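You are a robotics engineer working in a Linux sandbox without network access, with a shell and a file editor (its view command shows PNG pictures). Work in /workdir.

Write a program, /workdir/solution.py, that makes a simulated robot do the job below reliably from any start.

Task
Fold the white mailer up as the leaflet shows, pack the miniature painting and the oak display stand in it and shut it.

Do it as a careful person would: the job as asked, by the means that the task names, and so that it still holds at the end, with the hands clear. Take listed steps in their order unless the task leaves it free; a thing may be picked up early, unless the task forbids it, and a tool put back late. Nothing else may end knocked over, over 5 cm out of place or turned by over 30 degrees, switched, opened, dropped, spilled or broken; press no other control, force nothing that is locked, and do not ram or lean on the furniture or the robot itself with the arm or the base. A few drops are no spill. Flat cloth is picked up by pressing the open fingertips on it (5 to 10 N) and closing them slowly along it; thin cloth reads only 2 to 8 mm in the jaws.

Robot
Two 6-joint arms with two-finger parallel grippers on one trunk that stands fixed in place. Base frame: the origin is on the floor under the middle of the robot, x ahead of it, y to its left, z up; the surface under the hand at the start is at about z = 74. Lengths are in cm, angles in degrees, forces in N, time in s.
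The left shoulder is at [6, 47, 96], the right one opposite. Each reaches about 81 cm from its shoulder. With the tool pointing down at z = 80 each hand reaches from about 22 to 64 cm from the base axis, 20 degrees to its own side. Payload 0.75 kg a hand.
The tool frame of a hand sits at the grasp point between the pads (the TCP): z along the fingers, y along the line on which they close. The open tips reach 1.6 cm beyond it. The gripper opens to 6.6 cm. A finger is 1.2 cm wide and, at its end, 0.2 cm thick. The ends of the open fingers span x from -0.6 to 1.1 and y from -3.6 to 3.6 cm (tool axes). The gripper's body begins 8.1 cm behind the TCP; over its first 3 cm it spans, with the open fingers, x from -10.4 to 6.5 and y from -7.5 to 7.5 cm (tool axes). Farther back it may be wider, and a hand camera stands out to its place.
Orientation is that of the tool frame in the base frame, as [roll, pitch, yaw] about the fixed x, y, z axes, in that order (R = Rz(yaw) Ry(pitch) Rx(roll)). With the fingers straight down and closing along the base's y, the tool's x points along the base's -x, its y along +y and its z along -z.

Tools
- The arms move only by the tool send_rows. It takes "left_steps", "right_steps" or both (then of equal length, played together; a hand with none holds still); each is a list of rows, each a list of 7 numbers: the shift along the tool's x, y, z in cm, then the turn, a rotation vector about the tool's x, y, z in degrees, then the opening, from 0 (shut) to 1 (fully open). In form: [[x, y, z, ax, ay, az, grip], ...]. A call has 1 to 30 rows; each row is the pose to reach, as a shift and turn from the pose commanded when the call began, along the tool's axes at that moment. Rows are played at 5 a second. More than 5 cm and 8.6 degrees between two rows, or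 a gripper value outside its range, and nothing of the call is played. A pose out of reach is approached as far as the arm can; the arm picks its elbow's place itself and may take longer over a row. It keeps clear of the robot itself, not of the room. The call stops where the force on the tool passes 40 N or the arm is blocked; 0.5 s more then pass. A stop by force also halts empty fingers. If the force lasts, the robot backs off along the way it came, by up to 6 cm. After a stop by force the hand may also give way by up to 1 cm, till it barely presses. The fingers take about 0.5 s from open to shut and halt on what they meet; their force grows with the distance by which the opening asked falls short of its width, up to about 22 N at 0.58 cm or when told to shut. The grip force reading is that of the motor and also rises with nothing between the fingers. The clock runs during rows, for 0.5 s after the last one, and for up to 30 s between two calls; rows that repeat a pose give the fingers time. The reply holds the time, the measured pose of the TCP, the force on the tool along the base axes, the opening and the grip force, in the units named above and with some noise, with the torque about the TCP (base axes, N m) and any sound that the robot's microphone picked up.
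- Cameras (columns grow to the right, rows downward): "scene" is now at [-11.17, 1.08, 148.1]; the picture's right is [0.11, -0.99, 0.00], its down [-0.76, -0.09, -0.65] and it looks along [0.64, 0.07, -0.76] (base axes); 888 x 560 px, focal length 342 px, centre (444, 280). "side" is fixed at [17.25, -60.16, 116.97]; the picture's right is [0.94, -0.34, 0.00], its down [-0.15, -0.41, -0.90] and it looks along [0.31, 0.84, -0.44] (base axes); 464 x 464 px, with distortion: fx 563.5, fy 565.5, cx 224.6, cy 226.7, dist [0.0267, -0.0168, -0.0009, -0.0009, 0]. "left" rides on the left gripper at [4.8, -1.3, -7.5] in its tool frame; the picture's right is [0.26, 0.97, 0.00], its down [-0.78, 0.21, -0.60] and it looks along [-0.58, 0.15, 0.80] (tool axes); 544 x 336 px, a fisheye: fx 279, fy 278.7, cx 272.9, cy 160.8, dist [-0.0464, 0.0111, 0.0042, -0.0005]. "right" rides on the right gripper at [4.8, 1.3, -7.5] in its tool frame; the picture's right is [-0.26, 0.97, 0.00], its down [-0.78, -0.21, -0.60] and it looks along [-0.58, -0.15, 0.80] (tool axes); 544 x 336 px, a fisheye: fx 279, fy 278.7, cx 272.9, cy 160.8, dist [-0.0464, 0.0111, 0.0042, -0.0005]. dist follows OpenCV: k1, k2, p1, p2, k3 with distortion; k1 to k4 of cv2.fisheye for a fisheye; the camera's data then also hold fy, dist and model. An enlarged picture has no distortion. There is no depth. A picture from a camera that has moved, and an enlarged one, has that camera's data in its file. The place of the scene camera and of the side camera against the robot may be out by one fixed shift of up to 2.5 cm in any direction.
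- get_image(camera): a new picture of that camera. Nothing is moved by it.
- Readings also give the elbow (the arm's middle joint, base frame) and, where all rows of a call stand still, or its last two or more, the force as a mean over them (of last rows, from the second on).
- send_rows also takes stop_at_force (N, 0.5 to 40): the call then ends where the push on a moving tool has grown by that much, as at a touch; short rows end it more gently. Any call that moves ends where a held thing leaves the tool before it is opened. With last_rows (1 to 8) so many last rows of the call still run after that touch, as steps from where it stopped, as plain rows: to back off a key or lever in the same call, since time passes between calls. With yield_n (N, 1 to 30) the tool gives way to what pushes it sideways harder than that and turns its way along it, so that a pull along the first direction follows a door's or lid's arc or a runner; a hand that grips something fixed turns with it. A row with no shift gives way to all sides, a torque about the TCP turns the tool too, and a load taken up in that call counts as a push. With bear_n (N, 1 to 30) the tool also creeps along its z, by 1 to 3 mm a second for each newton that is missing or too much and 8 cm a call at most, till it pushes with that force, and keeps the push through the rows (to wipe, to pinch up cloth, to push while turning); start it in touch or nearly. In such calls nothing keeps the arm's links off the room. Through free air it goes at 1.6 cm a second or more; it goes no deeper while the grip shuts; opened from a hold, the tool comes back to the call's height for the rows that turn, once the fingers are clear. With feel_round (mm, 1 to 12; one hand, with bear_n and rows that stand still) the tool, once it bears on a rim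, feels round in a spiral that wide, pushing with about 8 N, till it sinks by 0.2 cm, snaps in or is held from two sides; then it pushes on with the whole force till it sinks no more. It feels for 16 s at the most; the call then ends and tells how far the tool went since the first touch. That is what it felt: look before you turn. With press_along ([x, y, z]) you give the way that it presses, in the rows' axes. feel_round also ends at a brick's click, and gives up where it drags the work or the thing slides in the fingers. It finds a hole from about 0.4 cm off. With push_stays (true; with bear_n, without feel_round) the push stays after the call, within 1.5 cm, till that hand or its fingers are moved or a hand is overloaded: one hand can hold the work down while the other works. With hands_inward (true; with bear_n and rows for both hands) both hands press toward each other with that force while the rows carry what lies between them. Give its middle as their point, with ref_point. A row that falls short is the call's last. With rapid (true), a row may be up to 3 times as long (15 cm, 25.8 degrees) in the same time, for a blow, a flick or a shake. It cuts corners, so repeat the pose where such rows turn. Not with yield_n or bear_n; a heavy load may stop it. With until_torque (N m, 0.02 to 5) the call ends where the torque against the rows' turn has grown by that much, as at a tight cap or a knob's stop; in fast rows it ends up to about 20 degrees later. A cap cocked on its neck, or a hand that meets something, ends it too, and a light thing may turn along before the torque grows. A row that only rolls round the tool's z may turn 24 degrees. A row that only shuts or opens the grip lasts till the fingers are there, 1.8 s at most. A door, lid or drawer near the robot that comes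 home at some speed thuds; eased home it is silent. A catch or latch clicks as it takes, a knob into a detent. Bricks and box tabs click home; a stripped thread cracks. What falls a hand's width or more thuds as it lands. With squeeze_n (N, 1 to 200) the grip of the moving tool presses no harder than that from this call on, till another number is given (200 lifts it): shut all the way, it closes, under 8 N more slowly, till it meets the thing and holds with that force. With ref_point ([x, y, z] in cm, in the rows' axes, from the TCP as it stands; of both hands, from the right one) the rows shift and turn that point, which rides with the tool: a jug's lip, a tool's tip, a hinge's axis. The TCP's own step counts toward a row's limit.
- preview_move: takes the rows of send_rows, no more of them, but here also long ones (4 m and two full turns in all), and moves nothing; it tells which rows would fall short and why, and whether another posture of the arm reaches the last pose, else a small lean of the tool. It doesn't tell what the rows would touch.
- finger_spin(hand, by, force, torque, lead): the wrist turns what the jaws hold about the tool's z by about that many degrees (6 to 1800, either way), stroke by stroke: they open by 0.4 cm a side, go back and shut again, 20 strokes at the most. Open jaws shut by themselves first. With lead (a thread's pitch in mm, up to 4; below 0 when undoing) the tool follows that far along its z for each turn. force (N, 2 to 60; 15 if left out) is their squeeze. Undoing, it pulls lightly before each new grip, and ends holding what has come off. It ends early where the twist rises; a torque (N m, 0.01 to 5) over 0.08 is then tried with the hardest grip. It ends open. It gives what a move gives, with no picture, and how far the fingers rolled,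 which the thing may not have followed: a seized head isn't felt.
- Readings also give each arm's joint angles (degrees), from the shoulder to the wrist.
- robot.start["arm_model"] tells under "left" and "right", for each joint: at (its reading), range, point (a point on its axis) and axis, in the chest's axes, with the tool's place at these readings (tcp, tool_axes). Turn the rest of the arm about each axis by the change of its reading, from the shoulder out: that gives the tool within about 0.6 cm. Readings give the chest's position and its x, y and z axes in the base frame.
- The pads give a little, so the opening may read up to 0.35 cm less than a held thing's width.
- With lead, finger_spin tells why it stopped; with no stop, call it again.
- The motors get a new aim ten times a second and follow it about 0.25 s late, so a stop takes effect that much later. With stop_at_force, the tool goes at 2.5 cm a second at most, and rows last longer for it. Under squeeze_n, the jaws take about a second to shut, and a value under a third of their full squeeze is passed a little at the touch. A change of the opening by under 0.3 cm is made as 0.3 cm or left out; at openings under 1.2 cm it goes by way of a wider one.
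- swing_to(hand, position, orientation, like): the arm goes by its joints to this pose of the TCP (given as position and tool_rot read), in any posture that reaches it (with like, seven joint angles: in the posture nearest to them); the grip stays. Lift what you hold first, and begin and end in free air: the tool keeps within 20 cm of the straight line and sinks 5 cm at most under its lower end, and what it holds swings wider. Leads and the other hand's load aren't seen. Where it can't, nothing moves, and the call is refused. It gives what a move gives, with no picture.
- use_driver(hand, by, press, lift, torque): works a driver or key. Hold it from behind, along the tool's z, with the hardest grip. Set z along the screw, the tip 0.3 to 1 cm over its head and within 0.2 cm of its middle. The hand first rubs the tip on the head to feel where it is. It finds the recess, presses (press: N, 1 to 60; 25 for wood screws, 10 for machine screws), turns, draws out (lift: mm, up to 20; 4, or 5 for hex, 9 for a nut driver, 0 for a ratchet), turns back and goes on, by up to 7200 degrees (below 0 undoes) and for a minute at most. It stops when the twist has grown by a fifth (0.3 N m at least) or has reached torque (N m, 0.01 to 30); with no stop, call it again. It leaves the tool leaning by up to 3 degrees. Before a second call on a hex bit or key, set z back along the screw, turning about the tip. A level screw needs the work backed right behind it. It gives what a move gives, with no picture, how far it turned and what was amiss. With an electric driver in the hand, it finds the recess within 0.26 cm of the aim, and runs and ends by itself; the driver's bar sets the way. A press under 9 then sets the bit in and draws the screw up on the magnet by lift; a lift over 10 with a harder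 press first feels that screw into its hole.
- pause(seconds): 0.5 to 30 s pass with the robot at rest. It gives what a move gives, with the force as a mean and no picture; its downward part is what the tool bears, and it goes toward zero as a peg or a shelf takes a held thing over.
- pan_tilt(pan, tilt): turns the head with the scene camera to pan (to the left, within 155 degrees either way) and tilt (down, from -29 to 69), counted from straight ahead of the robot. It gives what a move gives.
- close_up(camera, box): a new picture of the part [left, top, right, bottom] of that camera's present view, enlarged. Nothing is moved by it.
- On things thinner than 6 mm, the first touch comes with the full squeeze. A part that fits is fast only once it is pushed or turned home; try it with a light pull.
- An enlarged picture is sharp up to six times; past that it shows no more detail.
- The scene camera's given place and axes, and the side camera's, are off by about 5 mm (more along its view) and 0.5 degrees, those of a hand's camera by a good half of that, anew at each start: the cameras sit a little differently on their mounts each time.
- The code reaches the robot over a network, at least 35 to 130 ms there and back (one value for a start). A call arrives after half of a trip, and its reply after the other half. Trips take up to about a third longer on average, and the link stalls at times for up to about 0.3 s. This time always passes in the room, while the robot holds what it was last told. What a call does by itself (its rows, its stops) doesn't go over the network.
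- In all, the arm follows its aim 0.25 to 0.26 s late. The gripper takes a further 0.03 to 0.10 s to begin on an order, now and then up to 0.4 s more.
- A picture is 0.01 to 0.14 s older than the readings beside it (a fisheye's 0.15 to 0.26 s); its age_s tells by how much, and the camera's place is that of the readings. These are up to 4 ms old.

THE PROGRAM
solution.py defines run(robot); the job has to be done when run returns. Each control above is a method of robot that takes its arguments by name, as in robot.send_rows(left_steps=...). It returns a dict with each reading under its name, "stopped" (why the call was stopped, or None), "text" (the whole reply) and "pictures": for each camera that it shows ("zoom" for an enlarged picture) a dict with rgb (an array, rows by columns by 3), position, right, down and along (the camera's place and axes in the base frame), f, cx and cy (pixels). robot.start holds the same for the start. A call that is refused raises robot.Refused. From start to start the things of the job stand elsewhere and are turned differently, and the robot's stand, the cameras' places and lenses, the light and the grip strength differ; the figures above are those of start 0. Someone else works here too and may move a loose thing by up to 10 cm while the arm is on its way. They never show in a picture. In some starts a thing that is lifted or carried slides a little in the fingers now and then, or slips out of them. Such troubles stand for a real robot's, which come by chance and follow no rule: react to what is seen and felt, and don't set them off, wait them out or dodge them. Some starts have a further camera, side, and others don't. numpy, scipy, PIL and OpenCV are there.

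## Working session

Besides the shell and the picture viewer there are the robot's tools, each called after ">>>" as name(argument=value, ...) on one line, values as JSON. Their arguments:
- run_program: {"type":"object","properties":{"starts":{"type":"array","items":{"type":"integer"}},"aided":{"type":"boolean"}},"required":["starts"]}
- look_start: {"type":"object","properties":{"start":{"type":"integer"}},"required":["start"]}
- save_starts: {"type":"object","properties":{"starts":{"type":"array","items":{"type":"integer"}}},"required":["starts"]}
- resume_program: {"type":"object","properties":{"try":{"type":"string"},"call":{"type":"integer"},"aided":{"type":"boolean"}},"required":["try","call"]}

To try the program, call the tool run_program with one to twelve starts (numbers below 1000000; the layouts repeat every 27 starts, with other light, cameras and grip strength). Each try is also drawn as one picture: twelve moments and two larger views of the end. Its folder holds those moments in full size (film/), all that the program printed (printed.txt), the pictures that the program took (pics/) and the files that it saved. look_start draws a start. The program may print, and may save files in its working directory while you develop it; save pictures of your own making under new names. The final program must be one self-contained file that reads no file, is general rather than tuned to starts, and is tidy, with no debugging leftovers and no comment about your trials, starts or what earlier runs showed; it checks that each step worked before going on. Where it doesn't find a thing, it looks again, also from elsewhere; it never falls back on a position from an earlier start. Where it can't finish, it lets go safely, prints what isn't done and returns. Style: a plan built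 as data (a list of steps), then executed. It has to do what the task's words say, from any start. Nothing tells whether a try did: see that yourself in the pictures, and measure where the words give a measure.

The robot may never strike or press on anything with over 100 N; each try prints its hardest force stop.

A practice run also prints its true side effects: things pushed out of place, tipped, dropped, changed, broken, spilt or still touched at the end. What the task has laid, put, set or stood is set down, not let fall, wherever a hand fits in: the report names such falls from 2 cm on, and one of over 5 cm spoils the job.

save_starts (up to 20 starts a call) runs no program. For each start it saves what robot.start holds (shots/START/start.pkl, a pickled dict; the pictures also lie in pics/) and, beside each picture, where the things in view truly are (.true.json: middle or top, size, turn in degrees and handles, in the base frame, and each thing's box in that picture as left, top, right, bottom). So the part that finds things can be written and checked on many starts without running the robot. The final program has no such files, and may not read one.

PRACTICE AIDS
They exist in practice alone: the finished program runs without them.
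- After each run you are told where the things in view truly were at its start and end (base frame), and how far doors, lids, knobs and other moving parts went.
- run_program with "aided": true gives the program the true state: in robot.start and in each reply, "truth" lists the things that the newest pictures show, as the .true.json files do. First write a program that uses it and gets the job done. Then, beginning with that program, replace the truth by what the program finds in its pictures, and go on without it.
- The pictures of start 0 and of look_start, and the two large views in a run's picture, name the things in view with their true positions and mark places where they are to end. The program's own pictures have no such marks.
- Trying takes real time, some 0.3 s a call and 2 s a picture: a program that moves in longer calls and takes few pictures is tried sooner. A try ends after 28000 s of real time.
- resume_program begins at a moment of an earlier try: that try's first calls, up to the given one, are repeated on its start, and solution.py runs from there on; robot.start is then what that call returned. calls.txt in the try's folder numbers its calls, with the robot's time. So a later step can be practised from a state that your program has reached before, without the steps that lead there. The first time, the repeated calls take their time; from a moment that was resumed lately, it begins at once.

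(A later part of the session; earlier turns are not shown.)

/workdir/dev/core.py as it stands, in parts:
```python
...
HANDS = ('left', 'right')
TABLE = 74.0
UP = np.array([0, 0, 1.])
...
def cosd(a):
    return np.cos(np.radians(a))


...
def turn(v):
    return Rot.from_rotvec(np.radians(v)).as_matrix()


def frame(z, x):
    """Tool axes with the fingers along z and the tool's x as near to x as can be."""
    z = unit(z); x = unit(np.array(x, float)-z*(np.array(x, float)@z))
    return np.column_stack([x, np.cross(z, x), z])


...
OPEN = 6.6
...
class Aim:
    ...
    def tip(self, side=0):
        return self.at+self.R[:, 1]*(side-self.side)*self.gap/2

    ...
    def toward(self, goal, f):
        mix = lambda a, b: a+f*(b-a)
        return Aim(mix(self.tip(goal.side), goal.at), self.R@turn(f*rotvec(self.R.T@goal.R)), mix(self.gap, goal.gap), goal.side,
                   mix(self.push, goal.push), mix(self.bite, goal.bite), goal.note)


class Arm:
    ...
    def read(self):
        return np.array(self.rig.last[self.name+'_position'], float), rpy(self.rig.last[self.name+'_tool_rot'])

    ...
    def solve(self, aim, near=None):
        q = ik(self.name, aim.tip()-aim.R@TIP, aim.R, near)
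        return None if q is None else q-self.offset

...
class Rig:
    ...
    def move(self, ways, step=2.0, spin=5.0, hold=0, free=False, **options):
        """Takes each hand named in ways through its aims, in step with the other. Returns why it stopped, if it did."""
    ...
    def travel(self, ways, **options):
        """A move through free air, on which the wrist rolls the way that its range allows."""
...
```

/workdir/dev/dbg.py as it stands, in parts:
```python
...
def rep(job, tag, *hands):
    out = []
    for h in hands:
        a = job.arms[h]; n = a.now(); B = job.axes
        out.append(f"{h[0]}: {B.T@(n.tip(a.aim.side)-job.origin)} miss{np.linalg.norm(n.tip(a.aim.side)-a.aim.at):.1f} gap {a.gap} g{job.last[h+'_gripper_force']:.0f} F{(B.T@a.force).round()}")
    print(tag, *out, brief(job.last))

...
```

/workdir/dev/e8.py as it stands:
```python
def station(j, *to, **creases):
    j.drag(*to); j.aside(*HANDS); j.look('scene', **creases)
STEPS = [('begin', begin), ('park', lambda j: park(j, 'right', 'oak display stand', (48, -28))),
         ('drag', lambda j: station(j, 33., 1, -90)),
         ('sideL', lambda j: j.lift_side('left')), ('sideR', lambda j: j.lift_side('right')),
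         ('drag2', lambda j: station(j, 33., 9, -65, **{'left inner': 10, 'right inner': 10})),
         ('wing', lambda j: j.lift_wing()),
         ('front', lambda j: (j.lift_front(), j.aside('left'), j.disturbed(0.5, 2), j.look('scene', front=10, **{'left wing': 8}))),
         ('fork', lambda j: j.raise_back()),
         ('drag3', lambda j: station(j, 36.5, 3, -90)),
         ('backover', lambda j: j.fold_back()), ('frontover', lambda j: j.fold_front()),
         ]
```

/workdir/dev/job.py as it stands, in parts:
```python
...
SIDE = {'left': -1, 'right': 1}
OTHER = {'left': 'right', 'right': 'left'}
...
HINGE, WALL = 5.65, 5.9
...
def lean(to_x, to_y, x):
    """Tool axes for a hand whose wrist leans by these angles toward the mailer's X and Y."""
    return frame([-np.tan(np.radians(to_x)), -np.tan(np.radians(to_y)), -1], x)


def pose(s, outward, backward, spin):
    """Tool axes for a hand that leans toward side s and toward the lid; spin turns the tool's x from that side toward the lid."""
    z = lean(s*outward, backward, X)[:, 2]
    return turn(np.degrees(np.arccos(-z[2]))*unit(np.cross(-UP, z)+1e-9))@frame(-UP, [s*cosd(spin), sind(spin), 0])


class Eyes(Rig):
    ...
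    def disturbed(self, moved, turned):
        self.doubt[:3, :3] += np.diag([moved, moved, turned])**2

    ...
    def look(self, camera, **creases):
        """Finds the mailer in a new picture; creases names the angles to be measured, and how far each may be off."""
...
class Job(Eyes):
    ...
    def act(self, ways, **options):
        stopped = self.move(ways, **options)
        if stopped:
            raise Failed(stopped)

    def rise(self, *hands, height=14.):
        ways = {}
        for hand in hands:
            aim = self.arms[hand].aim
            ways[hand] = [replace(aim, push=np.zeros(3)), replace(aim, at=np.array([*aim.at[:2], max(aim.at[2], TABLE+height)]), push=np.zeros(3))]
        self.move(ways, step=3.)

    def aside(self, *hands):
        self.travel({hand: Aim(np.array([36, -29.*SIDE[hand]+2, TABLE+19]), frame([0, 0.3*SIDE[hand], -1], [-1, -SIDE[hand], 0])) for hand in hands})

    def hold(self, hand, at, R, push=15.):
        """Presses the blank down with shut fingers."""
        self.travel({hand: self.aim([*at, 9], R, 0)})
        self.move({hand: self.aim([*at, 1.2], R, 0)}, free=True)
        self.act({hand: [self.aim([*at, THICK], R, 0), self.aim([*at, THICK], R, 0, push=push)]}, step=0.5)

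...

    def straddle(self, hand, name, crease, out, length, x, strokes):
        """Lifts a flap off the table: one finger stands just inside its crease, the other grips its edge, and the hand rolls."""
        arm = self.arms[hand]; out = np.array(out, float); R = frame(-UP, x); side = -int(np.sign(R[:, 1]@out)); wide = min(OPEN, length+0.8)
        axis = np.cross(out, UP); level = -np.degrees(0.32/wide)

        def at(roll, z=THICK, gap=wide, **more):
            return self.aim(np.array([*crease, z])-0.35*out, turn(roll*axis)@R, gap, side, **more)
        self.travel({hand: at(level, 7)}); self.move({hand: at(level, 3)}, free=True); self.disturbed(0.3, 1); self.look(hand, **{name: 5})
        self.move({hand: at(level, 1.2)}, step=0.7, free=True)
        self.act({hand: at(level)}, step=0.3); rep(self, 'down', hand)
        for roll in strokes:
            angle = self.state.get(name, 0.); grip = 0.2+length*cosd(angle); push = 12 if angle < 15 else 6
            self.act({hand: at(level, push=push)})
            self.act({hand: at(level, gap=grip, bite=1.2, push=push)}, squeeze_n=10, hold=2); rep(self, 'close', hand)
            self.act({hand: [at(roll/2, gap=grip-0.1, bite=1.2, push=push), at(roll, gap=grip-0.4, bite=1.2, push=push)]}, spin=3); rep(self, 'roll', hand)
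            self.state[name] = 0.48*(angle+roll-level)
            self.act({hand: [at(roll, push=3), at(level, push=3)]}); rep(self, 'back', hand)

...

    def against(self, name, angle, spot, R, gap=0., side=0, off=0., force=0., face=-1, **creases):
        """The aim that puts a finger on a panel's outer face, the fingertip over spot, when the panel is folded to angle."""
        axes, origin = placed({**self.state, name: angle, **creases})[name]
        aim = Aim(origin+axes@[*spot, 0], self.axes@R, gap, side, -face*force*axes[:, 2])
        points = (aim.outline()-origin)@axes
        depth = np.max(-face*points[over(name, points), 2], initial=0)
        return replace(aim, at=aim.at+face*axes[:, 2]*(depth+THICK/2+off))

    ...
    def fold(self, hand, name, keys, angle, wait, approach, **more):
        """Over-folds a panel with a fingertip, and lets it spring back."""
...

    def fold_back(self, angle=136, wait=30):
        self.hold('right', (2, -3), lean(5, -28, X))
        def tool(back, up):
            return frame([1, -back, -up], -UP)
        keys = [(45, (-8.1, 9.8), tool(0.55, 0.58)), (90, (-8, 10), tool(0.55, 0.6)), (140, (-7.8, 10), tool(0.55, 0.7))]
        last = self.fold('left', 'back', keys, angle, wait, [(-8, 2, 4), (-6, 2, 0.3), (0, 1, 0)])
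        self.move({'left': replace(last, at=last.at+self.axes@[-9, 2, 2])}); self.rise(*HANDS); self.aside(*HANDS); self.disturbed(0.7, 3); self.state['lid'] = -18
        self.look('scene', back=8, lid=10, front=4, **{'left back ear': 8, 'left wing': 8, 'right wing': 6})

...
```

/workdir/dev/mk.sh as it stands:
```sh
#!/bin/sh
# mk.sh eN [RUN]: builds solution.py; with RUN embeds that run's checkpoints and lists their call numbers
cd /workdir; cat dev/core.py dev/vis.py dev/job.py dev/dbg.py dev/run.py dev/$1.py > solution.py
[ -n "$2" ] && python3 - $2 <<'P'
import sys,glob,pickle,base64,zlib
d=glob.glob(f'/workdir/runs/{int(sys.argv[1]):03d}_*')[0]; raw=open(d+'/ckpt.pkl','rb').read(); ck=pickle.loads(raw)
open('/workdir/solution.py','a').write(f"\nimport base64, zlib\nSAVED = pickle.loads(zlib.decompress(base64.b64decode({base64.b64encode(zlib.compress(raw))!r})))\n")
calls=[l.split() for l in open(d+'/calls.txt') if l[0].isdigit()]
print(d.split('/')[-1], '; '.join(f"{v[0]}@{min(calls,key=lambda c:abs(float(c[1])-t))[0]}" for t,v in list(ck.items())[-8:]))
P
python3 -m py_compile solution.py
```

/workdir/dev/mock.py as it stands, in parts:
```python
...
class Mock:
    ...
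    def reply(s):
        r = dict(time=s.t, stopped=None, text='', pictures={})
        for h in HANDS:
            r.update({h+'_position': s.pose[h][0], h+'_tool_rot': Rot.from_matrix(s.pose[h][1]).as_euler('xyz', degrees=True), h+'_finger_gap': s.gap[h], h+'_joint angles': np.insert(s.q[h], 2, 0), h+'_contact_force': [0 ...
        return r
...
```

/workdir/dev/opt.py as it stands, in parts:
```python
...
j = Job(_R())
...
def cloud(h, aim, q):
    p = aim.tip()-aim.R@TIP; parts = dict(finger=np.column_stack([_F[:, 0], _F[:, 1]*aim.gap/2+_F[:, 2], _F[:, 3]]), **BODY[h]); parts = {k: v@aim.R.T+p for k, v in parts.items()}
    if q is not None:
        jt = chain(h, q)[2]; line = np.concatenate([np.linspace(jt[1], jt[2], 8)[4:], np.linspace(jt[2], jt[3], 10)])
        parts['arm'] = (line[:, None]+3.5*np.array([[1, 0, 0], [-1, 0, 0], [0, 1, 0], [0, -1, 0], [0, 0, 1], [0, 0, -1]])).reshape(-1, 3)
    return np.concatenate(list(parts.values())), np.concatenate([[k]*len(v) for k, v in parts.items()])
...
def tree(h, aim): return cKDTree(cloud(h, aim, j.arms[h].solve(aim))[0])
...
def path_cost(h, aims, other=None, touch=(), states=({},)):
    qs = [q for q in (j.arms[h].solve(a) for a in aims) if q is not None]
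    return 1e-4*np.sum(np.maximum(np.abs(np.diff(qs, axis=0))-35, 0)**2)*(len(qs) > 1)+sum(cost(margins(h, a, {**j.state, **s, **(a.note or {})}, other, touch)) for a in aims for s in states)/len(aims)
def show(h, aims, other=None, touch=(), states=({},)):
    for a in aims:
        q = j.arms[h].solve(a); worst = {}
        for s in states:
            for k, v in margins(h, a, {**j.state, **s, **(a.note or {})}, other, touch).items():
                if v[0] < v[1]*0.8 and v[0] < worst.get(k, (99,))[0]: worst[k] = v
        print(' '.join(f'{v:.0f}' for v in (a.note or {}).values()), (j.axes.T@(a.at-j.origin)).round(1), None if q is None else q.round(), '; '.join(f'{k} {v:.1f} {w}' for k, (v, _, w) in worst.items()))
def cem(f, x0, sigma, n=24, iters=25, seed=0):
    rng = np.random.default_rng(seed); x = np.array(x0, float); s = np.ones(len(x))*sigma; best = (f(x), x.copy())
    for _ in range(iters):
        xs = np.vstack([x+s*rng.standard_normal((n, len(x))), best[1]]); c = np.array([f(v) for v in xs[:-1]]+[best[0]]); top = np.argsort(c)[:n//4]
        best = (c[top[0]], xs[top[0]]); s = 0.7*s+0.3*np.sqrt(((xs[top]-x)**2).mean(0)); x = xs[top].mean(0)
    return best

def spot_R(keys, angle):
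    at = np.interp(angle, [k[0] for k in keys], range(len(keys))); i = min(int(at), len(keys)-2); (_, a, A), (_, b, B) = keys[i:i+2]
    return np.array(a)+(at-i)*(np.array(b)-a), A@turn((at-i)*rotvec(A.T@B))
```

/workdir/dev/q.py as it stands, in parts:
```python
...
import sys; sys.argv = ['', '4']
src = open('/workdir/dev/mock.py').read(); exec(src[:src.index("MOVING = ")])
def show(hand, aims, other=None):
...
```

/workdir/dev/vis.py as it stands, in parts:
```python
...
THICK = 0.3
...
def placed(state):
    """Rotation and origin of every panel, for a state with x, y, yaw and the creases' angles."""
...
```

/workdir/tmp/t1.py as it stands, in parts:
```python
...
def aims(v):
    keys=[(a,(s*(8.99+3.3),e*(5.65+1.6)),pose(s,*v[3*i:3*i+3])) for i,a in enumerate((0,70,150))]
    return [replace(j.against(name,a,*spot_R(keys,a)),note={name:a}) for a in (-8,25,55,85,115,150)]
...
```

```bash
cd /workdir && python3 - <<'P'
s=open('dev/job.py').read()
a=s.index("    def straddle("); b=s.index("    def against(")
s=s[:a]+'''    def straddle(self, hand, name, crease, out, length, x, goal):
        """Lifts a flap off the table: one finger stands just inside its crease, the other grips its edge, and the hand rolls."""
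        arm = self.arms[hand]; out = np.array(out, float); R = frame(-UP, x); side = -int(np.sign(R[:, 1]@out)); wide = min(OPEN, length+0.8)
        axis = np.cross(out, UP); level = -np.degrees(0.42/wide)

        def at(roll, z=THICK, gap=wide, **more):
            return self.aim(np.array([*crease, z])-0.35*out, turn(roll*axis)@R, gap, side, **more)
        self.travel({hand: at(level, 7)}); self.move({hand: at(level, 3)}, free=True); self.disturbed(0.3, 1); self.look(hand, **{name: 5})
        self.move({hand: at(level, 1.2)}, step=0.7, free=True)
        self.act({hand: at(level)}, step=0.3); rep(self, 'down', hand)
        for _ in range(5):
            angle = self.state.get(name, 0.); grip = 0.2+length*cosd(angle); push = 12 if angle < 15 else 6
            self.act({hand: at(level, push=push)})
            self.act({hand: at(level, gap=grip, bite=1.2, push=push)}, squeeze_n=10, hold=2); rep(self, 'close', hand)
            roll = np.clip(goal-angle, 30, 52)+level
            self.act({hand: [at(roll/2, gap=grip-0.1, bite=1.2, push=push), at(roll, gap=grip-0.4, bite=1.2, push=push)]}, spin=3); rep(self, 'roll', hand)
            held = self.last[hand+'_gripper_force'] > 3; reached = angle+roll-level
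            self.act({hand: [at(roll, push=3), at(level, push=3)]}); rep(self, 'back', hand)
            if held:
                self.state[name] = 0.48*reached
                if reached > goal-8:
                    break

    def lift_side(self, hand):
        s = SIDE[hand]
        self.straddle(hand, f'{hand} inner', (s*15.92, 0), s*X, 5.48, Y, 53); self.rise(hand, height=8); self.aside(hand)

    def lift_wing(self, hand='left'):
        s = SIDE[hand]
        self.straddle(hand, f'{hand} wing', (s*8.18, 17.6), s*X, 4.92, Y, 40); self.rise(hand, height=8)

    def lift_front(self, hand='left', along=4.):
        self.straddle(hand, 'front', (along, -HINGE), -Y, WALL, -X, 92); self.rise(hand, height=10)

'''+s[b:]
a=s.index("    def fold_back(")
s=s[:a]+'''    def fold_back(self, angle=148, wait=30):
        self.hold('right', (2, -2.5), lean(5, -13, X))
        def tool(back, up):
            return frame([1, -back, -up], -UP)
        keys = [(45, (-8.1, 9.8), tool(0.55, 0.58)), (90, (-8, 10), tool(0.55, 0.6)), (140, (-7.8, 10), tool(0.55, 0.7))]
        last = self.fold('left', 'back', keys, angle, wait, [(-8, 2, 4), (-6, 2, 0.3), (0, 1, 0)])
        self.move({'left': replace(last, at=last.at+self.axes@[-9, 2, 2])}); self.rise(*HANDS); self.aside(*HANDS); self.disturbed(0.7, 3); self.state.update(lid=-30, back=80)
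        self.look('scene', back=8, lid=10, front=4, **{'left back ear': 8, 'right back ear': 8, 'left wing': 8, 'right wing': 6})

    def fold_front(self, angle=142, wait=30):
        self.hold('left', (-5, 1.5), lean(-22, -5, [-0.4, 1, 0]))
        R = lean(15, 0, Y); keys = [(35, (5.5, -10.8), R), (80, (5.5, -10), R), (170, (5.5, -9.8), R)]
        last = self.fold('right', 'front', keys, angle, wait, [(0, -1, 6), (0, -1, 0)])
        self.move({'right': replace(last, at=last.at+self.axes@[0, -1, 0])}); self.rise(*HANDS); self.aside(*HANDS); self.disturbed(0.7, 3)
        self.look('scene', front=10, **{'left front ear': 8, 'right front ear': 8})

    def steady(self, hand):
        s = SIDE[hand]
        self.hold(hand, (s*4, -2), pose(s, 15, -6, 0), 12)

    def fold_ears(self, hand, angle=150, wait=10):
        s = SIDE[hand]; self.steady(OTHER[hand])
        for end, e, tools in (('back', 1, [(48, 8, -14), (38, -12, -38), (38, -22, -55)]), ('front', -1, [(38, -4, 0), (40, -4, 0), (40, 11, 0)])):
            keys = [(a, (s*12.3, e*7.25), pose(s, *tool)) for a, tool in zip((0, 70, 150), tools)]
            last = self.fold(hand, f'{hand} {end} ear', keys, angle, wait, [(s*6, e*1.5, 8), (s*4, e*1.5, 3), (0, e*1.2, 0)])
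            self.move({hand: [replace(last, at=last.at+self.axes@v) for v in ([s*2, 0, 1], [s*6, 0, 7])]})
        self.rise(*HANDS); self.aside(*HANDS); self.disturbed(0.7, 3)
        self.look('scene', front=4, back=4, lid=4, **{f'{hand} front ear': 10, f'{hand} back ear': 10})

    def side_path(self, hand):
        s = SIDE[hand]; aims = []; shapes = np.array([(0, 0, 18, 42, 5.), (20, 8, 27, 42, 4.6), (40, 20, 32, 35, 4.), (55, 36, 39, 25, 3.8), (66, 58, 55, 20, 3.6), (84, 62, 58, 12, 3.6), (90, 76, 72, 3, 3.8), (90, 90, 88, 0, 4.2)])
        for i in np.arange(0, len(shapes)-0.9, 1/3):
            outer, top, inner, tilt, reach = (np.interp(i, range(len(shapes)), v) for v in shapes.T)
            R = pose(s, tilt, 0, 82); side = int(np.sign(-s*R[0, 1])); shape = {f'{hand} outer': outer, f'{hand} top': top}
            aim = self.against(f'{hand} inner', inner, (s*(15.92+reach), 0), R, side=side, force=1., **shape)
            axes, origin = placed({**self.state, **shape})[f'{hand} outer']
            span = np.max(side*(aim.at-origin-np.array([[s*15.22, 0, -THICK/2], [s*12, 0, -THICK/2]])@axes.T)@aim.R[:, 1])
            aims.append(replace(aim, gap=float(np.interp(i, [2.5, 3.5, 4.3, 5], [0, span+1.2, span+0.5, span])), note={**shape, f'{hand} inner': inner}))
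        return aims

    def fold_side(self, hand):
        s = SIDE[hand]; self.steady(OTHER[hand]); path = self.side_path(hand)
        first = replace(path[0], at=np.array([*path[0].at[:2], TABLE+0.9])); path = [replace(a, at=np.array([*a.at[:2], max(a.at[2], TABLE+0.9)])) for a in path]
        self.travel({hand: replace(first, at=first.at+self.axes@[s*2, 0, 6])}); self.move({hand: replace(first, at=first.at+self.axes@[s*1.5, 0, 0])}, free=True)
        for i in range(0, len(path), 3):
            self.act({hand: path[i:i+3]}, step=1., squeeze_n=12); rep(self, f'side {i}', hand)
        self.state.update(path[-1].note)
        self.act({hand: replace(path[-1], bite=1.)}, hold=4); rep(self, 'squeeze', hand)
        self.act({hand: replace(path[-1].toward(replace(path[-1], at=path[-1].tip(), side=0), 1), gap=2.5)}, hold=2); rep(self, 'open', hand)
        self.rise(*HANDS); self.aside(*HANDS); self.disturbed(0.7, 3)
        self.look('scene', front=4, back=4, lid=4, **{f'{hand} outer': 10, f'{hand} inner': 10})
'''
open('dev/job.py','w').write(s)
s=open('dev/e8.py').read()
s=s.replace("""         ]""","""         ('earsR', lambda j: j.fold_ears('right')), ('earsL', lambda j: j.fold_ears('left')),
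         ('lockR', lambda j: j.fold_side('right')), ('lockL', lambda j: j.fold_side('left')),
         ]""")
open('dev/e8.py','w').write(s)
s=open('dev/mock.py').read()
s=s.replace("h+'_gripper_force': 0}","h+'_gripper_force': 10}")
open('dev/mock.py','w').write(s)
P
dev/mk.sh e8 33; time python3 dev/mock.py 4 backover
cat > tmp/t3.py <<'E'
exec(open('/workdir/dev/opt.py').read())
for hand in HANDS:
    j.state=dict(x=36.5,y=3,yaw=-90,front=82,back=80,lid=-30,**{'left inner':23,'right inner':23,'left wing':19},**{f'{h} {e} ear':88 for h in HANDS for e in ('front','back')})
    s=SIDE[hand]; hold=j.aim([-s*4,-2,0.3],pose(-s,15,-6,0),0); other=tree(OTHER[hand],hold)
    A=j.side_path(hand); show(hand,A,other,(f'{hand} inner',f'{hand} outer',f'{hand} top')); print(np.array([a.gap for a in A]).round(1))
E
python3 tmp/t3.py
```

```text
033_start4 sideL@60; sideR@74; drag2@85; wing@97; front@116; fork@141; drag3@152; backover@170
backover t=295: l leaflet 1.2 wrist@-16,11,7; l left_back_ear fcard -0.0 finger@-8,9,3; l left_inner card 0.6 cam@-8,2,3; r lid fcard -0.1 finger@2,-3,0; r lid card -0.1 rail@2,-3,0; r tuck card -0.1 d405@2,-3,0; r left_wing card 0.3 d405@2,-3,0; r right_wing card -0.1 cam@2,-3,0
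frontover t=351: l front fcard 0.0 finger@-5,1,0; l left_front_ear card 0.9 rail@-5,1,0; l left_wing card 0.7 cam@-5,1,0; r front fcard -0.1 finger@5,-10,3; hands 1.9 @6,-3,3
earsR t=410: r q4 9.8 @6,4,2; r right_front_ear fcard -0.0 finger@12,-4,2; r right_back_ear fcard -0.1 finger@12,7,2; hands 1.6 @6,4,2
earsL t=468: l left_front_ear fcard -0.0 finger@-12,-4,2; l left_back_ear fcard -0.1 finger@-12,7,2; hands 1.6 @4,-2,0
FAILED lockR the right hand cannot reach [ 36.5 -12.   82.3] ['<lambda>:809', 'fold_side:716', 'act:538', 'move:190', 'rows:74']
lockR t=485: r limit 1.0 j5@16,0,8; r counter 0.0 d405@27,2,13
0 0 18 [-21.    0.    0.6] [ 16.  31. 128.  81.  41. 130.] 
7 3 21 [-20.5   0.    2.6] [ 17.  27. 128.  78.  41. 136.] 
13 5 24 [-19.7   0.    4.4] [ 18.  24. 128.  75.  41. 141.] 
20 8 27 [-18.6   0.    5.9] [ 20.  22. 127.  73.  41. 146.] 
27 12 29 [-17.3   0.    7.1] [ 23.  19. 126.  68.  39. 155.] 
33 16 30 [-15.8   0.    8. ] [ 27.  18. 123.  62.  38. 164.] 
40 20 32 [-14.3   0.    8.6] [ 30.  18. 121.  56.  37. 173.] limit 1.4 j5
45 25 34 [-13.    0.    8.9] [  33.   18.  117.   48.   36. -177.] limit -2.7 j5
50 31 37 [-11.7   0.    8.9] [  36.   19.  115.   41.   36. -167.] limit 6.6 j5
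55 36 39 [-10.4   0.    8.7] [  38.   20.  112.   34.   36. -160.] 
59 43 44 [-9.2  0.   8.1] [  39.   22.  112.   32.   36. -157.] 
62 51 50 [-8.3  0.   7.3] [  40.   23.  110.   29.   35. -154.] 
66 58 55 [-7.7  0.   6.4] [  42.   25.  108.   26.   36. -150.] 
72 59 56 [-7.1  0.   6. ] [  44.   27.  105.   21.   38. -144.] hands 1.5 rail
78 61 57 [-6.5  0.   5.6] [  45.   28.  102.   16.   40. -138.] hands 0.6 rail
84 62 58 [-6.   0.   5.1] [  47.   30.   99.   12.   42. -134.] hands 0.3 rail
86 67 63 [-6.   0.   4.4] [  48.   32.   97.    9.   45. -130.] left front ear/f 0.3 finger; hands 0.2 rail
88 71 67 [-6.2  0.   3.7] [  49.   34.   94.    5.   47. -127.] left front ear/f 0.2 finger; hands 0.2 rail
90 76 72 [-6.4  0.   3.1] [  49.   36.   92.    3.   50. -124.] left front ear/f 0.0 finger; hands 0.2 rail
90 81 77 [-7.   0.   2.6] [  49.   36.   92.    2.   50. -124.] left front ear/f 0.0 finger; hands 0.2 rail
90 85 83 [-7.6  0.   2.2] [  50.   37.   92.    1.   51. -123.] left front ear/f 0.0 finger; hands 0.3 rail
90 90 88 [-8.3  0.   1.9] [  49.   37.   92.   -0.   51. -123.] left front ear/f 0.1 finger; left back ear/f 0.4 finger; hands 0.2 rail
[0.  0.  0.  0.  0.  0.  0.  0.  0.8 2.5 4.5 5.3 4.9 4.5 4.3 4.1 3.8 3.4 3.  2.5 1.9 1.2]
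0 0 18 [21.  -0.   0.6] [ 26.  33. 123.  86.  37. 136.] counter 1.6 wrist
7 3 21 [20.5 -0.   2.6] [ 27.  29. 123.  82.  37. 141.] 
13 5 24 [19.7 -0.   4.4] [ 28.  26. 123.  79.  37. 147.] 
20 8 27 [18.6 -0.   5.9] [ 29.  24. 122.  76.  37. 152.] 
27 12 29 [17.3 -0.   7.1] [ 32.  23. 119.  69.  35. 163.] 
33 16 30 [15.8 -0.   8. ] [ 35.  22. 116.  61.  34. 173.] limit 1.0 j5
40 20 32 [14.3 -0.   8.6] [  38.   22.  113.   54.   34. -177.] limit -3.3 j5
45 25 34 [13.  -0.   8.9] [  40.   23.  109.   44.   35. -166.] 
50 31 37 [11.7 -0.   8.9] [  43.   24.  105.   36.   36. -156.] 
55 36 39 [10.4 -0.   8.7] [  44.   26.  103.   30.   37. -149.] 
59 43 44 [ 9.2 -0.   8.1] [  45.   27.  101.   27.   37. -147.] 
62 51 50 [ 8.3 -0.   7.3] [  46.   29.  100.   25.   38. -144.] 
66 58 55 [ 7.7 -0.   6.4] [  48.   31.   97.   22.   39. -140.] 
72 59 56 [ 7.1 -0.   6. ] [  49.   33.   93.   17.   41. -135.] hands 1.5 rail
78 61 57 [ 6.5 -0.   5.6] [  50.   35.   90.   13.   45. -130.] hands 0.6 rail
84 62 58 [ 6.  -0.   5.1] [  51.   37.   86.   10.   48. -127.] hands 0.3 rail
86 67 63 [ 6.  -0.   4.4] [  52.   39.   83.    7.   51. -124.] right front ear/f 0.3 finger; hands 0.2 rail
88 71 67 [ 6.2 -0.   3.7] [  53.   41.   80.    4.   54. -121.] right front ear/f 0.2 finger; hands 0.2 rail
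90 76 72 [ 6.4 -0.   3.1] [  54.   43.   77.    2.   57. -119.] right front ear/f 0.0 finger; hands 0.2 rail
90 81 77 [ 7.  -0.   2.6] [  54.   44.   77.    1.   58. -119.] right front ear/f 0.0 finger; hands 0.2 rail
90 85 83 [ 7.6 -0.   2.2] [  54.   44.   77.    1.   58. -118.] right front ear/f 0.0 finger; hands 0.3 rail
90 90 88 [ 8.3 -0.   1.9] [  54.   45.   77.    0.   59. -118.] right front ear/f 0.1 finger; right back ear/f 0.4 finger; hands 0.2 rail
[0.  0.  0.  0.  0.  0.  0.  0.  0.8 2.5 4.5 5.3 4.9 4.5 4.3 4.1 3.8 3.4 3.  2.5 1.9 1.2]
real	0m5.106s
user	0m5.204s
sys	0m0.068s
```

```bash
cd /workdir && sed -i 's/R = pose(s, tilt, 0, 82)/R = pose(s, tilt, -8, -90)/; s/self.hold(hand, (s\*4, -2), pose(s, 15, -6, 0), 12)/self.hold(hand, (s*5, -2), pose(s, 21, -6, 0), 12)/' dev/job.py && sed -i 's/hold=j.aim(\[-s\*4,-2,0.3\],pose(-s,15,-6,0),0)/hold=j.aim([-s*5,-2,0.3],pose(-s,21,-6,0),0); show(OTHER[hand],[hold],touch=("floor",),states=({},{f"{OTHER[hand]} {k}":90 for k in ("outer","top","inner")}))/; s/show(hand,A,other/show(hand,A[::2]+A[-1:],other/' tmp/t3.py && python3 tmp/t3.py; dev/mk.sh e8 33;  python3 dev/mock.py 4 frontover
```

```text
 [ 5.  -2.   0.3] [ 55.  40.  93.  16.  27. -48.] right front ear/f 0.0 finger; right outer/f 0.2 finger; right top/f -0.3 finger; right inner/f -0.3 finger
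0 0 18 [-21.    0.    0.8] [ 17.  30. 131.  93.  37. -70.] 
13 5 24 [-19.6   0.    4.5] [ 19.  23. 131.  86.  37. -58.] 
27 12 29 [-17.2   0.    7.2] [ 25.  18. 129.  77.  33. -43.] 
40 20 32 [-14.3   0.    8.6] [ 32.  16. 124.  63.  29. -22.] 
50 31 37 [-11.7   0.    8.9] [ 38.  17. 118.  41.  27.   4.] 
59 43 44 [-9.3  0.   8.1] [ 41.  20. 115.  29.  27.  17.] 
66 58 55 [-7.7  0.   6.4] [ 43.  24. 112.  20.  27.  27.] 
78 61 57 [-6.5  0.   5.6] [ 47.  27. 106.   8.  32.  41.] 
86 67 63 [-6.   0.   4.4] [ 50.  30. 101.  -0.  37.  50.] hands 0.9 rail
90 76 72 [-6.5  0.   3.1] [51. 34. 96. -6. 43. 56.] left front ear/f 0.3 finger; left back ear/f 0.4 finger; hands 0.5 rail
90 85 83 [-7.6  0.   2.2] [52. 35. 96. -8. 44. 57.] left front ear/f 0.2 finger; left back ear/f 0.3 finger; hands 0.7 rail
90 90 88 [-8.3  0.   1.9] [52. 35. 96. -9. 44. 58.] left front ear/f 0.2 finger; left back ear/f 0.2 finger; hands 1.1 rail
[0.  0.  0.  0.  0.  0.  0.  0.  0.8 2.5 4.5 5.4 5.  4.6 4.4 4.2 3.9 3.5 3.  2.5 1.8 1.1]
 [-5.  -2.   0.3] [ 50.  34. 106.  24.  22. -61.] left front ear/f 0.0 finger; left outer/f 0.2 finger; left top/f -0.3 finger; left inner/f -0.3 finger
0 0 18 [21.  -0.   0.8] [ 27.  31. 126.  99.  33. -65.] counter 1.8 wrist
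13 5 24 [19.6 -0.   4.5] [ 29.  25. 126.  90.  32. -52.] 
27 12 29 [17.2 -0.   7.2] [ 34.  21. 122.  78.  29. -35.] 
40 20 32 [14.3 -0.   8.6] [ 40.  21. 116.  58.  26. -10.] 
50 31 37 [11.7 -0.   8.9] [ 45.  23. 109.  33.  27.  18.] 
59 43 44 [ 9.3 -0.   8.1] [ 47.  26. 105.  21.  29.  30.] 
66 58 55 [ 7.7 -0.   6.4] [ 49.  30. 100.  14.  30.  38.] 
78 61 57 [ 6.5 -0.   5.6] [52. 33. 93.  5. 37. 49.] 
86 67 63 [ 6.  -0.   4.4] [54. 37. 87. -2. 44. 55.] hands 0.9 rail
90 76 72 [ 6.5 -0.   3.1] [56. 41. 82. -6. 50. 60.] right front ear/f 0.3 finger; right back ear/f 0.4 finger; hands 0.5 rail
90 85 83 [ 7.6 -0.   2.2] [56. 42. 81. -8. 51. 60.] right front ear/f 0.2 finger; right back ear/f 0.3 finger; hands 0.7 rail
90 90 88 [ 8.3 -0.   1.9] [56. 43. 81. -8. 52. 61.] right front ear/f 0.2 finger; right back ear/f 0.2 finger; hands 1.1 rail
[0.  0.  0.  0.  0.  0.  0.  0.  0.8 2.5 4.5 5.4 5.  4.6 4.4 4.2 3.9 3.5 3.  2.5 1.8 1.1]
033_start4 sideL@60; sideR@74; drag2@85; wing@97; front@116; fork@141; drag3@152; backover@170
frontover t=351: l front fcard 0.0 finger@-5,1,0; l left_front_ear card 0.9 rail@-5,1,0; l left_wing card 0.7 cam@-5,1,0; r front fcard -0.1 finger@5,-10,3; hands 1.9 @6,-3,3
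earsR t=410: r q4 9.8 @6,4,2; r right_front_ear fcard -0.0 finger@12,-4,2; r right_back_ear fcard -0.1 finger@12,7,2
earsL t=468: l left_front_ear fcard -0.0 finger@-12,-4,2; l left_back_ear fcard -0.1 finger@-12,7,2; r right_front_ear fcard 0.0 finger@5,-2,0
lockR t=496: l left_front_ear fcard 0.0 finger@-5,-2,0; r counter 0.4 wrist@22,0,1; r right_front_ear fcard 0.0 finger@9,0,2; r right_outer fcard -0.1 finger@9,0,2; r right_top fcard -0.1 finger@9,0,2; r right_inner fcard -0.1 finger@9,0,2; hands 0.3 @8,0,3
lockL t=523: l left_front_ear fcard 0.0 finger@-9,-0,2; l left_outer fcard -0.1 finger@-9,-0,2; l left_top fcard -0.1 finger@-9,-0,2; l left_inner fcard -0.1 finger@-9,-0,2; r right_front_ear fcard 0.0 finger@5,-2,0; r right_top fcard -0.1 finger@5,-2,0; r right_inner fcard -0.1 finger@5,-2,0; hands 0.3 @5,-2,0
```

```bash
cd /workdir && cat > tmp/t4.py <<'E'
exec(open('/workdir/dev/opt.py').read())
base=dict(x=36.5,y=3,yaw=-90,front=84,back=82,lid=-25,**{'left inner':23,'right inner':23,'left wing':19},**{f'{h} {e} ear':88 for h in HANDS for e in ('front','back')})
trees={}
for hand in HANDS:
    j.state=dict(base); s=SIDE[hand]; A=j.side_path(hand)[10::2]
    keys = [(a, (s*12.3, 7.25), pose(s, *tool)) for a, tool in zip((0, 70, 150), [(48, 8, -14), (38, -12, -38), (38, -22, -55)])]
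    A+=[j.against(f'{hand} back ear',a,*spot_R(keys,a)) for a in (100,150)]+[j.against(f'{hand} front ear',150,(s*12.3,-7.25),pose(s,40,11,0))]
    trees[OTHER[hand]]=cKDTree(np.concatenate([cloud(hand,a,j.arms[hand].solve(a))[0] for a in A]))
def aims(h,v): s=SIDE[h]; return [j.aim([s*v[0],v[1],z],pose(s,*v[2:]),0) for z in (0.3,5)]
def f(v): return sum(path_cost(h,aims(h,v),trees[h],('floor',),({},{f'{h} {k}':90 for k in ('outer','top','inner')})) for h in HANDS)
for spin in map(float,sys.argv[1:]):
    c,v=cem(f,[4.5,-1,15,-3,spin],np.array([1,1,6,6,15]),iters=14); print(round(c,3),v.round(1))
    for h in HANDS: show(h,aims(h,v)[:1],trees[h],('floor',),({},{f'{h} {k}':90 for k in ('outer','top','inner')}))
E
(python3 tmp/t4.py 45 80 > tmp/o1 2>&1 &  python3 tmp/t4.py -45 -90 > tmp/o2 2>&1; wait); cat tmp/o1 tmp/o2
```

```text
2.69 [ 3.3 -2.5 17.6  4.4 32.5]
 [-3.3 -2.5  0.3] [ 50.  39.  95.  24.  38. -91.] hands 0.3 d405
 [ 3.3 -2.5  0.3] [ 54.  46.  80.  20.  44. -82.] hands 0.3 d405
2.902 [ 3.3 -2.1  8.5 -2.1 90. ]
 [-3.3 -2.1  0.3] [  54.   40.   91.    5.   41. -130.] hands 0.4 rail
 [ 3.3 -2.1  0.3] [  58.   47.   75.    4.   49. -124.] hands 0.4 rail
1.967 [ 4.1 -2.4 19.  -1.4  1.5]
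 [-4.1 -2.4  0.3] [ 50.  36. 100.  23.  30. -60.] hands 0.2 d405
 [ 4.1 -2.4  0.3] [ 55.  43.  87.  17.  35. -49.] hands 0.2 d405
2.877 [  4.1  -2.2  10.9  -6.8 -85.7]
 [-4.1 -2.2  0.3] [54. 37. 97.  2. 33. 48.] hands 0.6 rail; left top/f 0.4 finger; left inner/f 0.4 finger
 [ 4.1 -2.2  0.3] [58. 44. 82.  0. 41. 54.] hands 0.6 rail; right top/f 0.4 finger; right inner/f 0.4 finger
```

```bash
cd /workdir && (python3 tmp/t4.py 185 > tmp/o1 2>&1 &  python3 tmp/t4.py 215 > tmp/o2 2>&1; wait); cat tmp/o1 tmp/o2
```

```text
0.804 [  3.6  -2.4  19.2   0.6 179.8]
 [-3.6 -2.4  0.3] [ 49.  37. 100.  25.  32. 120.] hands 1.9 cam; left top/f 0.4 finger; left inner/f 0.4 finger
 [ 3.6 -2.4  0.3] [ 54.  44.  86.  20.  37. 130.] hands 1.9 cam; right top/f 0.4 finger; right inner/f 0.4 finger
1.306 [  3.6  -1.   16.8  -4.6 178.1]
 [-3.6 -1.   0.3] [ 51.  37.  99.  15.  29. 131.] left wing 1.0 rail; hands 1.5 cam; left outer 1.1 rail
 [ 3.6 -1.   0.3] [ 55.  44.  85.  10.  36. 140.] hands 1.5 cam; right outer 1.1 rail
```

```bash
cd /workdir && sed -i 's/self.hold(hand, (s\*5, -2), pose(s, 21, -6, 0), 12)/self.hold(hand, (s*3.6, -2.2), pose(s, 19, 0, 180), 12)/' dev/job.py && dev/mk.sh e8 33;  python3 dev/mock.py 4 frontover
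```

```text
033_start4 sideL@60; sideR@74; drag2@85; wing@97; front@116; fork@141; drag3@152; backover@170
frontover t=351: l front fcard 0.0 finger@-5,1,0; l left_front_ear card 0.9 rail@-5,1,0; l left_wing card 0.7 cam@-5,1,0; r front fcard -0.1 finger@5,-10,3; hands 1.9 @6,-3,3
earsR t=414: r q4 9.8 @6,4,2; r right_front_ear fcard -0.0 finger@12,-4,2; r right_back_ear fcard -0.1 finger@12,7,2
earsL t=478: l left_front_ear fcard -0.0 finger@-12,-4,2; l left_back_ear fcard -0.1 finger@-12,7,2
lockR t=510: r counter 0.4 wrist@22,0,1; r right_front_ear fcard 0.0 finger@9,0,2; r right_outer fcard -0.1 finger@9,0,2; r right_top fcard -0.1 finger@9,0,2; r right_inner fcard -0.1 finger@9,0,2; hands 1.8 @8,0,3
lockL t=542: l left_front_ear fcard 0.0 finger@-9,-0,2; l left_outer fcard -0.1 finger@-9,-0,2; l left_top fcard -0.1 finger@-9,-0,2; l left_inner fcard -0.1 finger@-9,-0,2; hands 1.8 @4,-2,0
```

```bash
cd /workdir && sed -i 's/(0, 0, 18, 42, 5.), (20, 8, 27, 42, 4.6)/(0, 0, 18, 38, 5.), (20, 8, 27, 40, 4.6)/' dev/job.py && sed -i 's/station(j, 36.5, 3, -90)/station(j, 36.5, 4, -90)/' dev/e8.py && dev/mk.sh e8 33;  python3 dev/mock.py 4 drag3
```

```text
033_start4 sideL@60; sideR@74; drag2@85; wing@97; front@116; fork@141; drag3@152; backover@170
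drag3 t=241: r lid card 0.8 rail@7,1,0; r right_wing card 0.4 rail@7,1,0
backover t=294: l leaflet 1.2 wrist@-15,11,4; l left_back_ear fcard -0.0 finger@-8,9,3; l left_inner card 0.6 cam@-8,2,3; r lid fcard -0.1 finger@2,-3,0; r lid card -0.1 rail@2,-3,0; r tuck card -0.1 d405@2,-3,0; r left_wing card 0.3 d405@2,-3,0; r right_wing card -0.1 cam@2,-3,0
frontover t=351: l front fcard 0.0 finger@-5,1,0; l left_front_ear card 0.9 rail@-5,1,0; l left_wing card 0.7 cam@-5,1,0; r front fcard -0.1 finger@5,-10,3; hands 1.9 @6,-3,3
earsR t=414: r q4 9.1 @6,4,2; r right_front_ear fcard -0.0 finger@12,-4,2; r right_back_ear fcard -0.1 finger@12,7,2
earsL t=477: l left_front_ear fcard -0.0 finger@-12,-4,2; l left_back_ear fcard -0.1 finger@-12,7,2
lockR t=510: r counter 1.8 rail@27,-1,12; r right_front_ear fcard 0.0 finger@9,0,2; r right_outer fcard -0.1 finger@9,0,2; r right_top fcard -0.1 finger@9,0,2; r right_inner fcard -0.1 finger@9,0,2; hands 1.8 @8,0,3
lockL t=542: l left_front_ear fcard 0.0 finger@-9,-0,2; l left_outer fcard -0.1 finger@-9,-0,2; l left_top fcard -0.1 finger@-9,-0,2; l left_inner fcard -0.1 finger@-9,-0,2; hands 1.8 @4,-2,0
```

>>> resume_program(try="033_start4", call=97, aided=true)

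```text
start 4: the program ran to its end; ended at 192 s after 19 calls; force stops 0; side effects: mailer front is still touched; picture: runs/034_start4/film.png
truly, at the start (base frame, cm): white mailer middle [36.2, 12.9, 74.1], turned -126.0 degrees; miniature painting middle [35.5, 42.6, 74.9], turned -35.0 degrees; white mailer inside top [36.5, 12.7, 74.3], turned -126.0 degrees; oak display stand middle [43.8, -13.6, 74.8], turned -30.0 degrees; white mailer right wall top middle [27.1, 0.2, 74.1], turned to 0.0 degrees (shut 90.0, open 0.0); white mailer right outer wall middle [29.0, 2.9, 74.1], turned to -0.0 degrees (shut 90.0, open 0.0); white mailer right inner wall middle [25.2, -2.4, 74.1], turned to 0.0 degrees (shut 90.0, open 0.0); white mailer right back ear middle [36.4, -1.4, 74.1], turned to 0.0 degrees (shut 90.0, open 0.0); white mailer right front ear middle [22.6, 8.5, 74.1], turned to -0.0 degrees (shut 90.0, open 0.0); white mailer right lid wing middle [44.1, -5.5, 74.1], turned to 0.0 degrees (shut 90.0, open 0.0); white mailer back wall middle [43.2, 7.9, 74.1], turned to -0.0 degrees (shut 90.0, open 0.0); white mailer front wall middle [29.2, 17.9, 74.1], turned to 0.0 degrees (shut 90.0, open 0.0); white mailer lid middle [50.1, 3.0, 74.1], turned to -0.0 degrees (shut 90.0, open 0.0); white mailer left front ear middle [36.0, 27.2, 74.1], turned to -0.0 degrees (shut 90.0, open 0.0); white mailer left inner wall middle [47.2, 28.2, 74.1], turned to 0.0 degrees (shut 90.0, open 0.0); white mailer left wall top middle [45.3, 25.6, 74.1], turned to 0.0 degrees (shut 90.0, open 0.0)
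truly, at the end (base frame, cm): white mailer middle [32.7, 8.9, 74.2], turned -69.0 degrees; miniature painting middle [35.5, 42.6, 74.9], turned -35.0 degrees; white mailer inside top [33.1, 9.0, 74.3], turned -69.0 degrees; oak display stand middle [48.0, -27.3, 74.8], turned 1.0 degrees; white mailer front wall middle [25.5, 6.2, 76.2], turned to 45.7 degrees (shut 90.0, open 0.0); white mailer right front ear middle [29.6, -4.6, 76.2], turned to 0.0 degrees (shut 90.0, open 0.0); white mailer right outer wall middle [37.0, -2.6, 74.2], turned to 0.1 degrees (shut 90.0, open 0.0); white mailer right wall top middle [38.2, -5.7, 74.2], turned to 0.0 degrees (shut 90.0, open 0.0); white mailer left front ear middle [21.5, 16.9, 76.2], turned to 0.0 degrees (shut 90.0, open 0.0); white mailer right inner wall middle [39.3, -8.5, 75.3], turned to 22.8 degrees (shut 90.0, open 0.0); white mailer back wall middle [40.7, 11.9, 74.2], turned to 0.0 degrees (shut 90.0, open 0.0); white mailer right back ear middle [44.7, 1.1, 74.2], turned to 0.0 degrees (shut 90.0, open 0.0); white mailer left outer wall middle [28.3, 20.4, 74.2], turned to 0.0 degrees (shut 90.0, open 0.0); white mailer left wall top middle [27.2, 23.5, 74.2], turned to 0.1 degrees (shut 90.0, open 0.0); white mailer left back ear middle [36.5, 22.6, 74.2], turned to 0.1 degrees (shut 90.0, open 0.0); white mailer left inner wall middle [26.1, 26.3, 75.3], turned to 22.6 degrees (shut 90.0, open 0.0)
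truly, parts that move: white mailer right wall top turns from 90 (shut) to 0 (open) degrees: 0 at the start, 0 to 0.1 on the way, 0 at the end; white mailer right outer wall turns from 90 (shut) to 0 (open) degrees: -0 at the start, -0 to 0.2 on the way, 0.1 at the end; white mailer right inner wall turns from 90 (shut) to 0 (open) degrees: 0 at the start, 0 to 22.8 on the way, 22.8 at the end; white mailer right back ear turns from 90 (shut) to 0 (open) degrees: 0 at the start, 0 to 0 on the way, 0 at the end; white mailer right front ear turns from 90 (shut) to 0 (open) degrees: -0 at the start, -0 to -0 on the way, 0 at the end; white mailer right lid wing turns from 90 (shut) to 0 (open) degrees: 0 at the start, 0 to 0 on the way, 0 at the end; white mailer back wall turns from 90 (shut) to 0 (open) degrees: -0 at the start, -0 to -0 on the way, 0 at the end; white mailer front wall turns from 90 (shut) to 0 (open) degrees: 0 at the start, 0 to 74.7 on the way, 45.7 at the end
resumed after wing 159.7 159.7
== front
look left [-0.15  0.34 -0.02  0.17  0.21  0.66] [ 33.13   8.97 -69.37] front=-1~1 111/190
down l: [ 4.01 -5.13  0.53] miss0.3 gap 6.59 g0 F[-19.  -1.   9.] box 32.8,9.1,-69 Lin=23 Rin=23
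close l: [ 4.05 -6.28  0.36] miss1.0 gap 5.4 g7 F[-3. -5. 24.] box 32.7,9.0,-69 Lin=23 Rin=23
roll l: [ 3.96 -6.02  0.62] miss0.8 gap 5.32 g8 F[-19. -10.  23.] box 32.7,9.0,-69 Lin=23 Rin=23 f=52
back l: [ 4.13 -5.32  0.41] miss0.2 gap 6.59 g0 F[ 8. -0. 15.] box 33.0,9.1,-69 Lin=23 Rin=23 f=22
close l: [ 4.1  -5.74  0.46] miss0.5 gap 4.96 g8 F[ 0. -3.  9.] box 33.0,9.1,-69 Lin=23 Rin=23 f=20
roll l: [ 4.14 -5.49  1.04] miss0.8 gap 4.4 g8 F[-8. -4. 14.] box 33.1,9.1,-69 Rin=23 f=75
back l: [ 4.14 -5.16  0.48] miss0.3 gap 6.57 g0 F[ 3.  0. 16.] box 33.3,9.2,-69 Lin=23 Rin=23 f=35
close l: [ 4.18 -5.87  0.36] miss0.6 gap 3.86 g2 F[-1. -2.  9.] box 32.7,8.9,-69 Lin=23 Rin=23 f=42
  ! ['stopped in row 1 (left hand): the held thing left the tool; the commanded pose is now the measured one']
FAILED stopped in row 1 (left hand): the held thing left the tool; the commanded pose is now the measured one
```

```bash
cd /workdir && python3 - <<'P'
s=open('dev/job.py').read()
s=s.replace("level = -np.degrees(0.42/wide)","level = -np.degrees(0.37/wide)")
s=s.replace('''            self.act({hand: at(level, gap=grip, bite=1.2, push=push)}, squeeze_n=10, hold=2); rep(self, 'close', hand)
            roll = np.clip(goal-angle, 30, 52)+level
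            self.act({hand: [at(roll/2, gap=grip-0.1, bite=1.2, push=push), at(roll, gap=grip-0.4, bite=1.2, push=push)]}, spin=3); rep(self, 'roll', hand)
            held = self.last[hand+'_gripper_force'] > 3; reached = angle+roll-level
            self.act({hand: [at(roll, push=3), at(level, push=3)]}); rep(self, 'back', hand)
''','''            self.move({hand: at(level, gap=grip, bite=1.5, push=push)}, squeeze_n=10, hold=2); rep(self, 'close', hand)
            roll = min(goal-angle, 52)+level
            stopped = self.move({hand: [at(roll/2, gap=grip-0.1, bite=1.5, push=push), at(roll, gap=grip-0.4, bite=1.5, push=push)]}, spin=3); rep(self, 'roll', hand)
            held = not stopped and self.last[hand+'_gripper_force'] > 3; reached = angle+roll-level
            self.act({hand: [replace(at(0, push=3), R=arm.aim.R), at(level, push=3)]}); rep(self, 'back', hand)
''')
s=s.replace("self.state[name] = 0.48*reached\n                if reached > goal-8:","self.state[name] = 0.45*reached\n                if reached > goal-8:")
s=s.replace("-Y, WALL, -X, 92)","-Y, WALL, -X, 78)")
s=s.replace("keys = [(35, (5.5, -10.8), R), (80, (5.5, -10), R), (170, (5.5, -9.8), R)]","keys = [(28, (5.5, -11.4), R), (45, (5.5, -11), R), (80, (5.5, -10), R), (170, (5.5, -9.8), R)]")
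open('dev/job.py','w').write(s)
P
dev/mk.sh e8 33;  python3 dev/mock.py 4 frontover | head -1
```

```text
033_start4 sideL@60; sideR@74; drag2@85; wing@97; front@116; fork@141; drag3@152; backover@170
frontover t=341: l front fcard -0.1 finger@-5,1,0; l left_front_ear card 0.9 rail@-5,1,0; l left_wing card 0.7 cam@-5,2,0; r front fcard -0.1 finger@5,-11,2; hands 1.9 @6,-3,3
```

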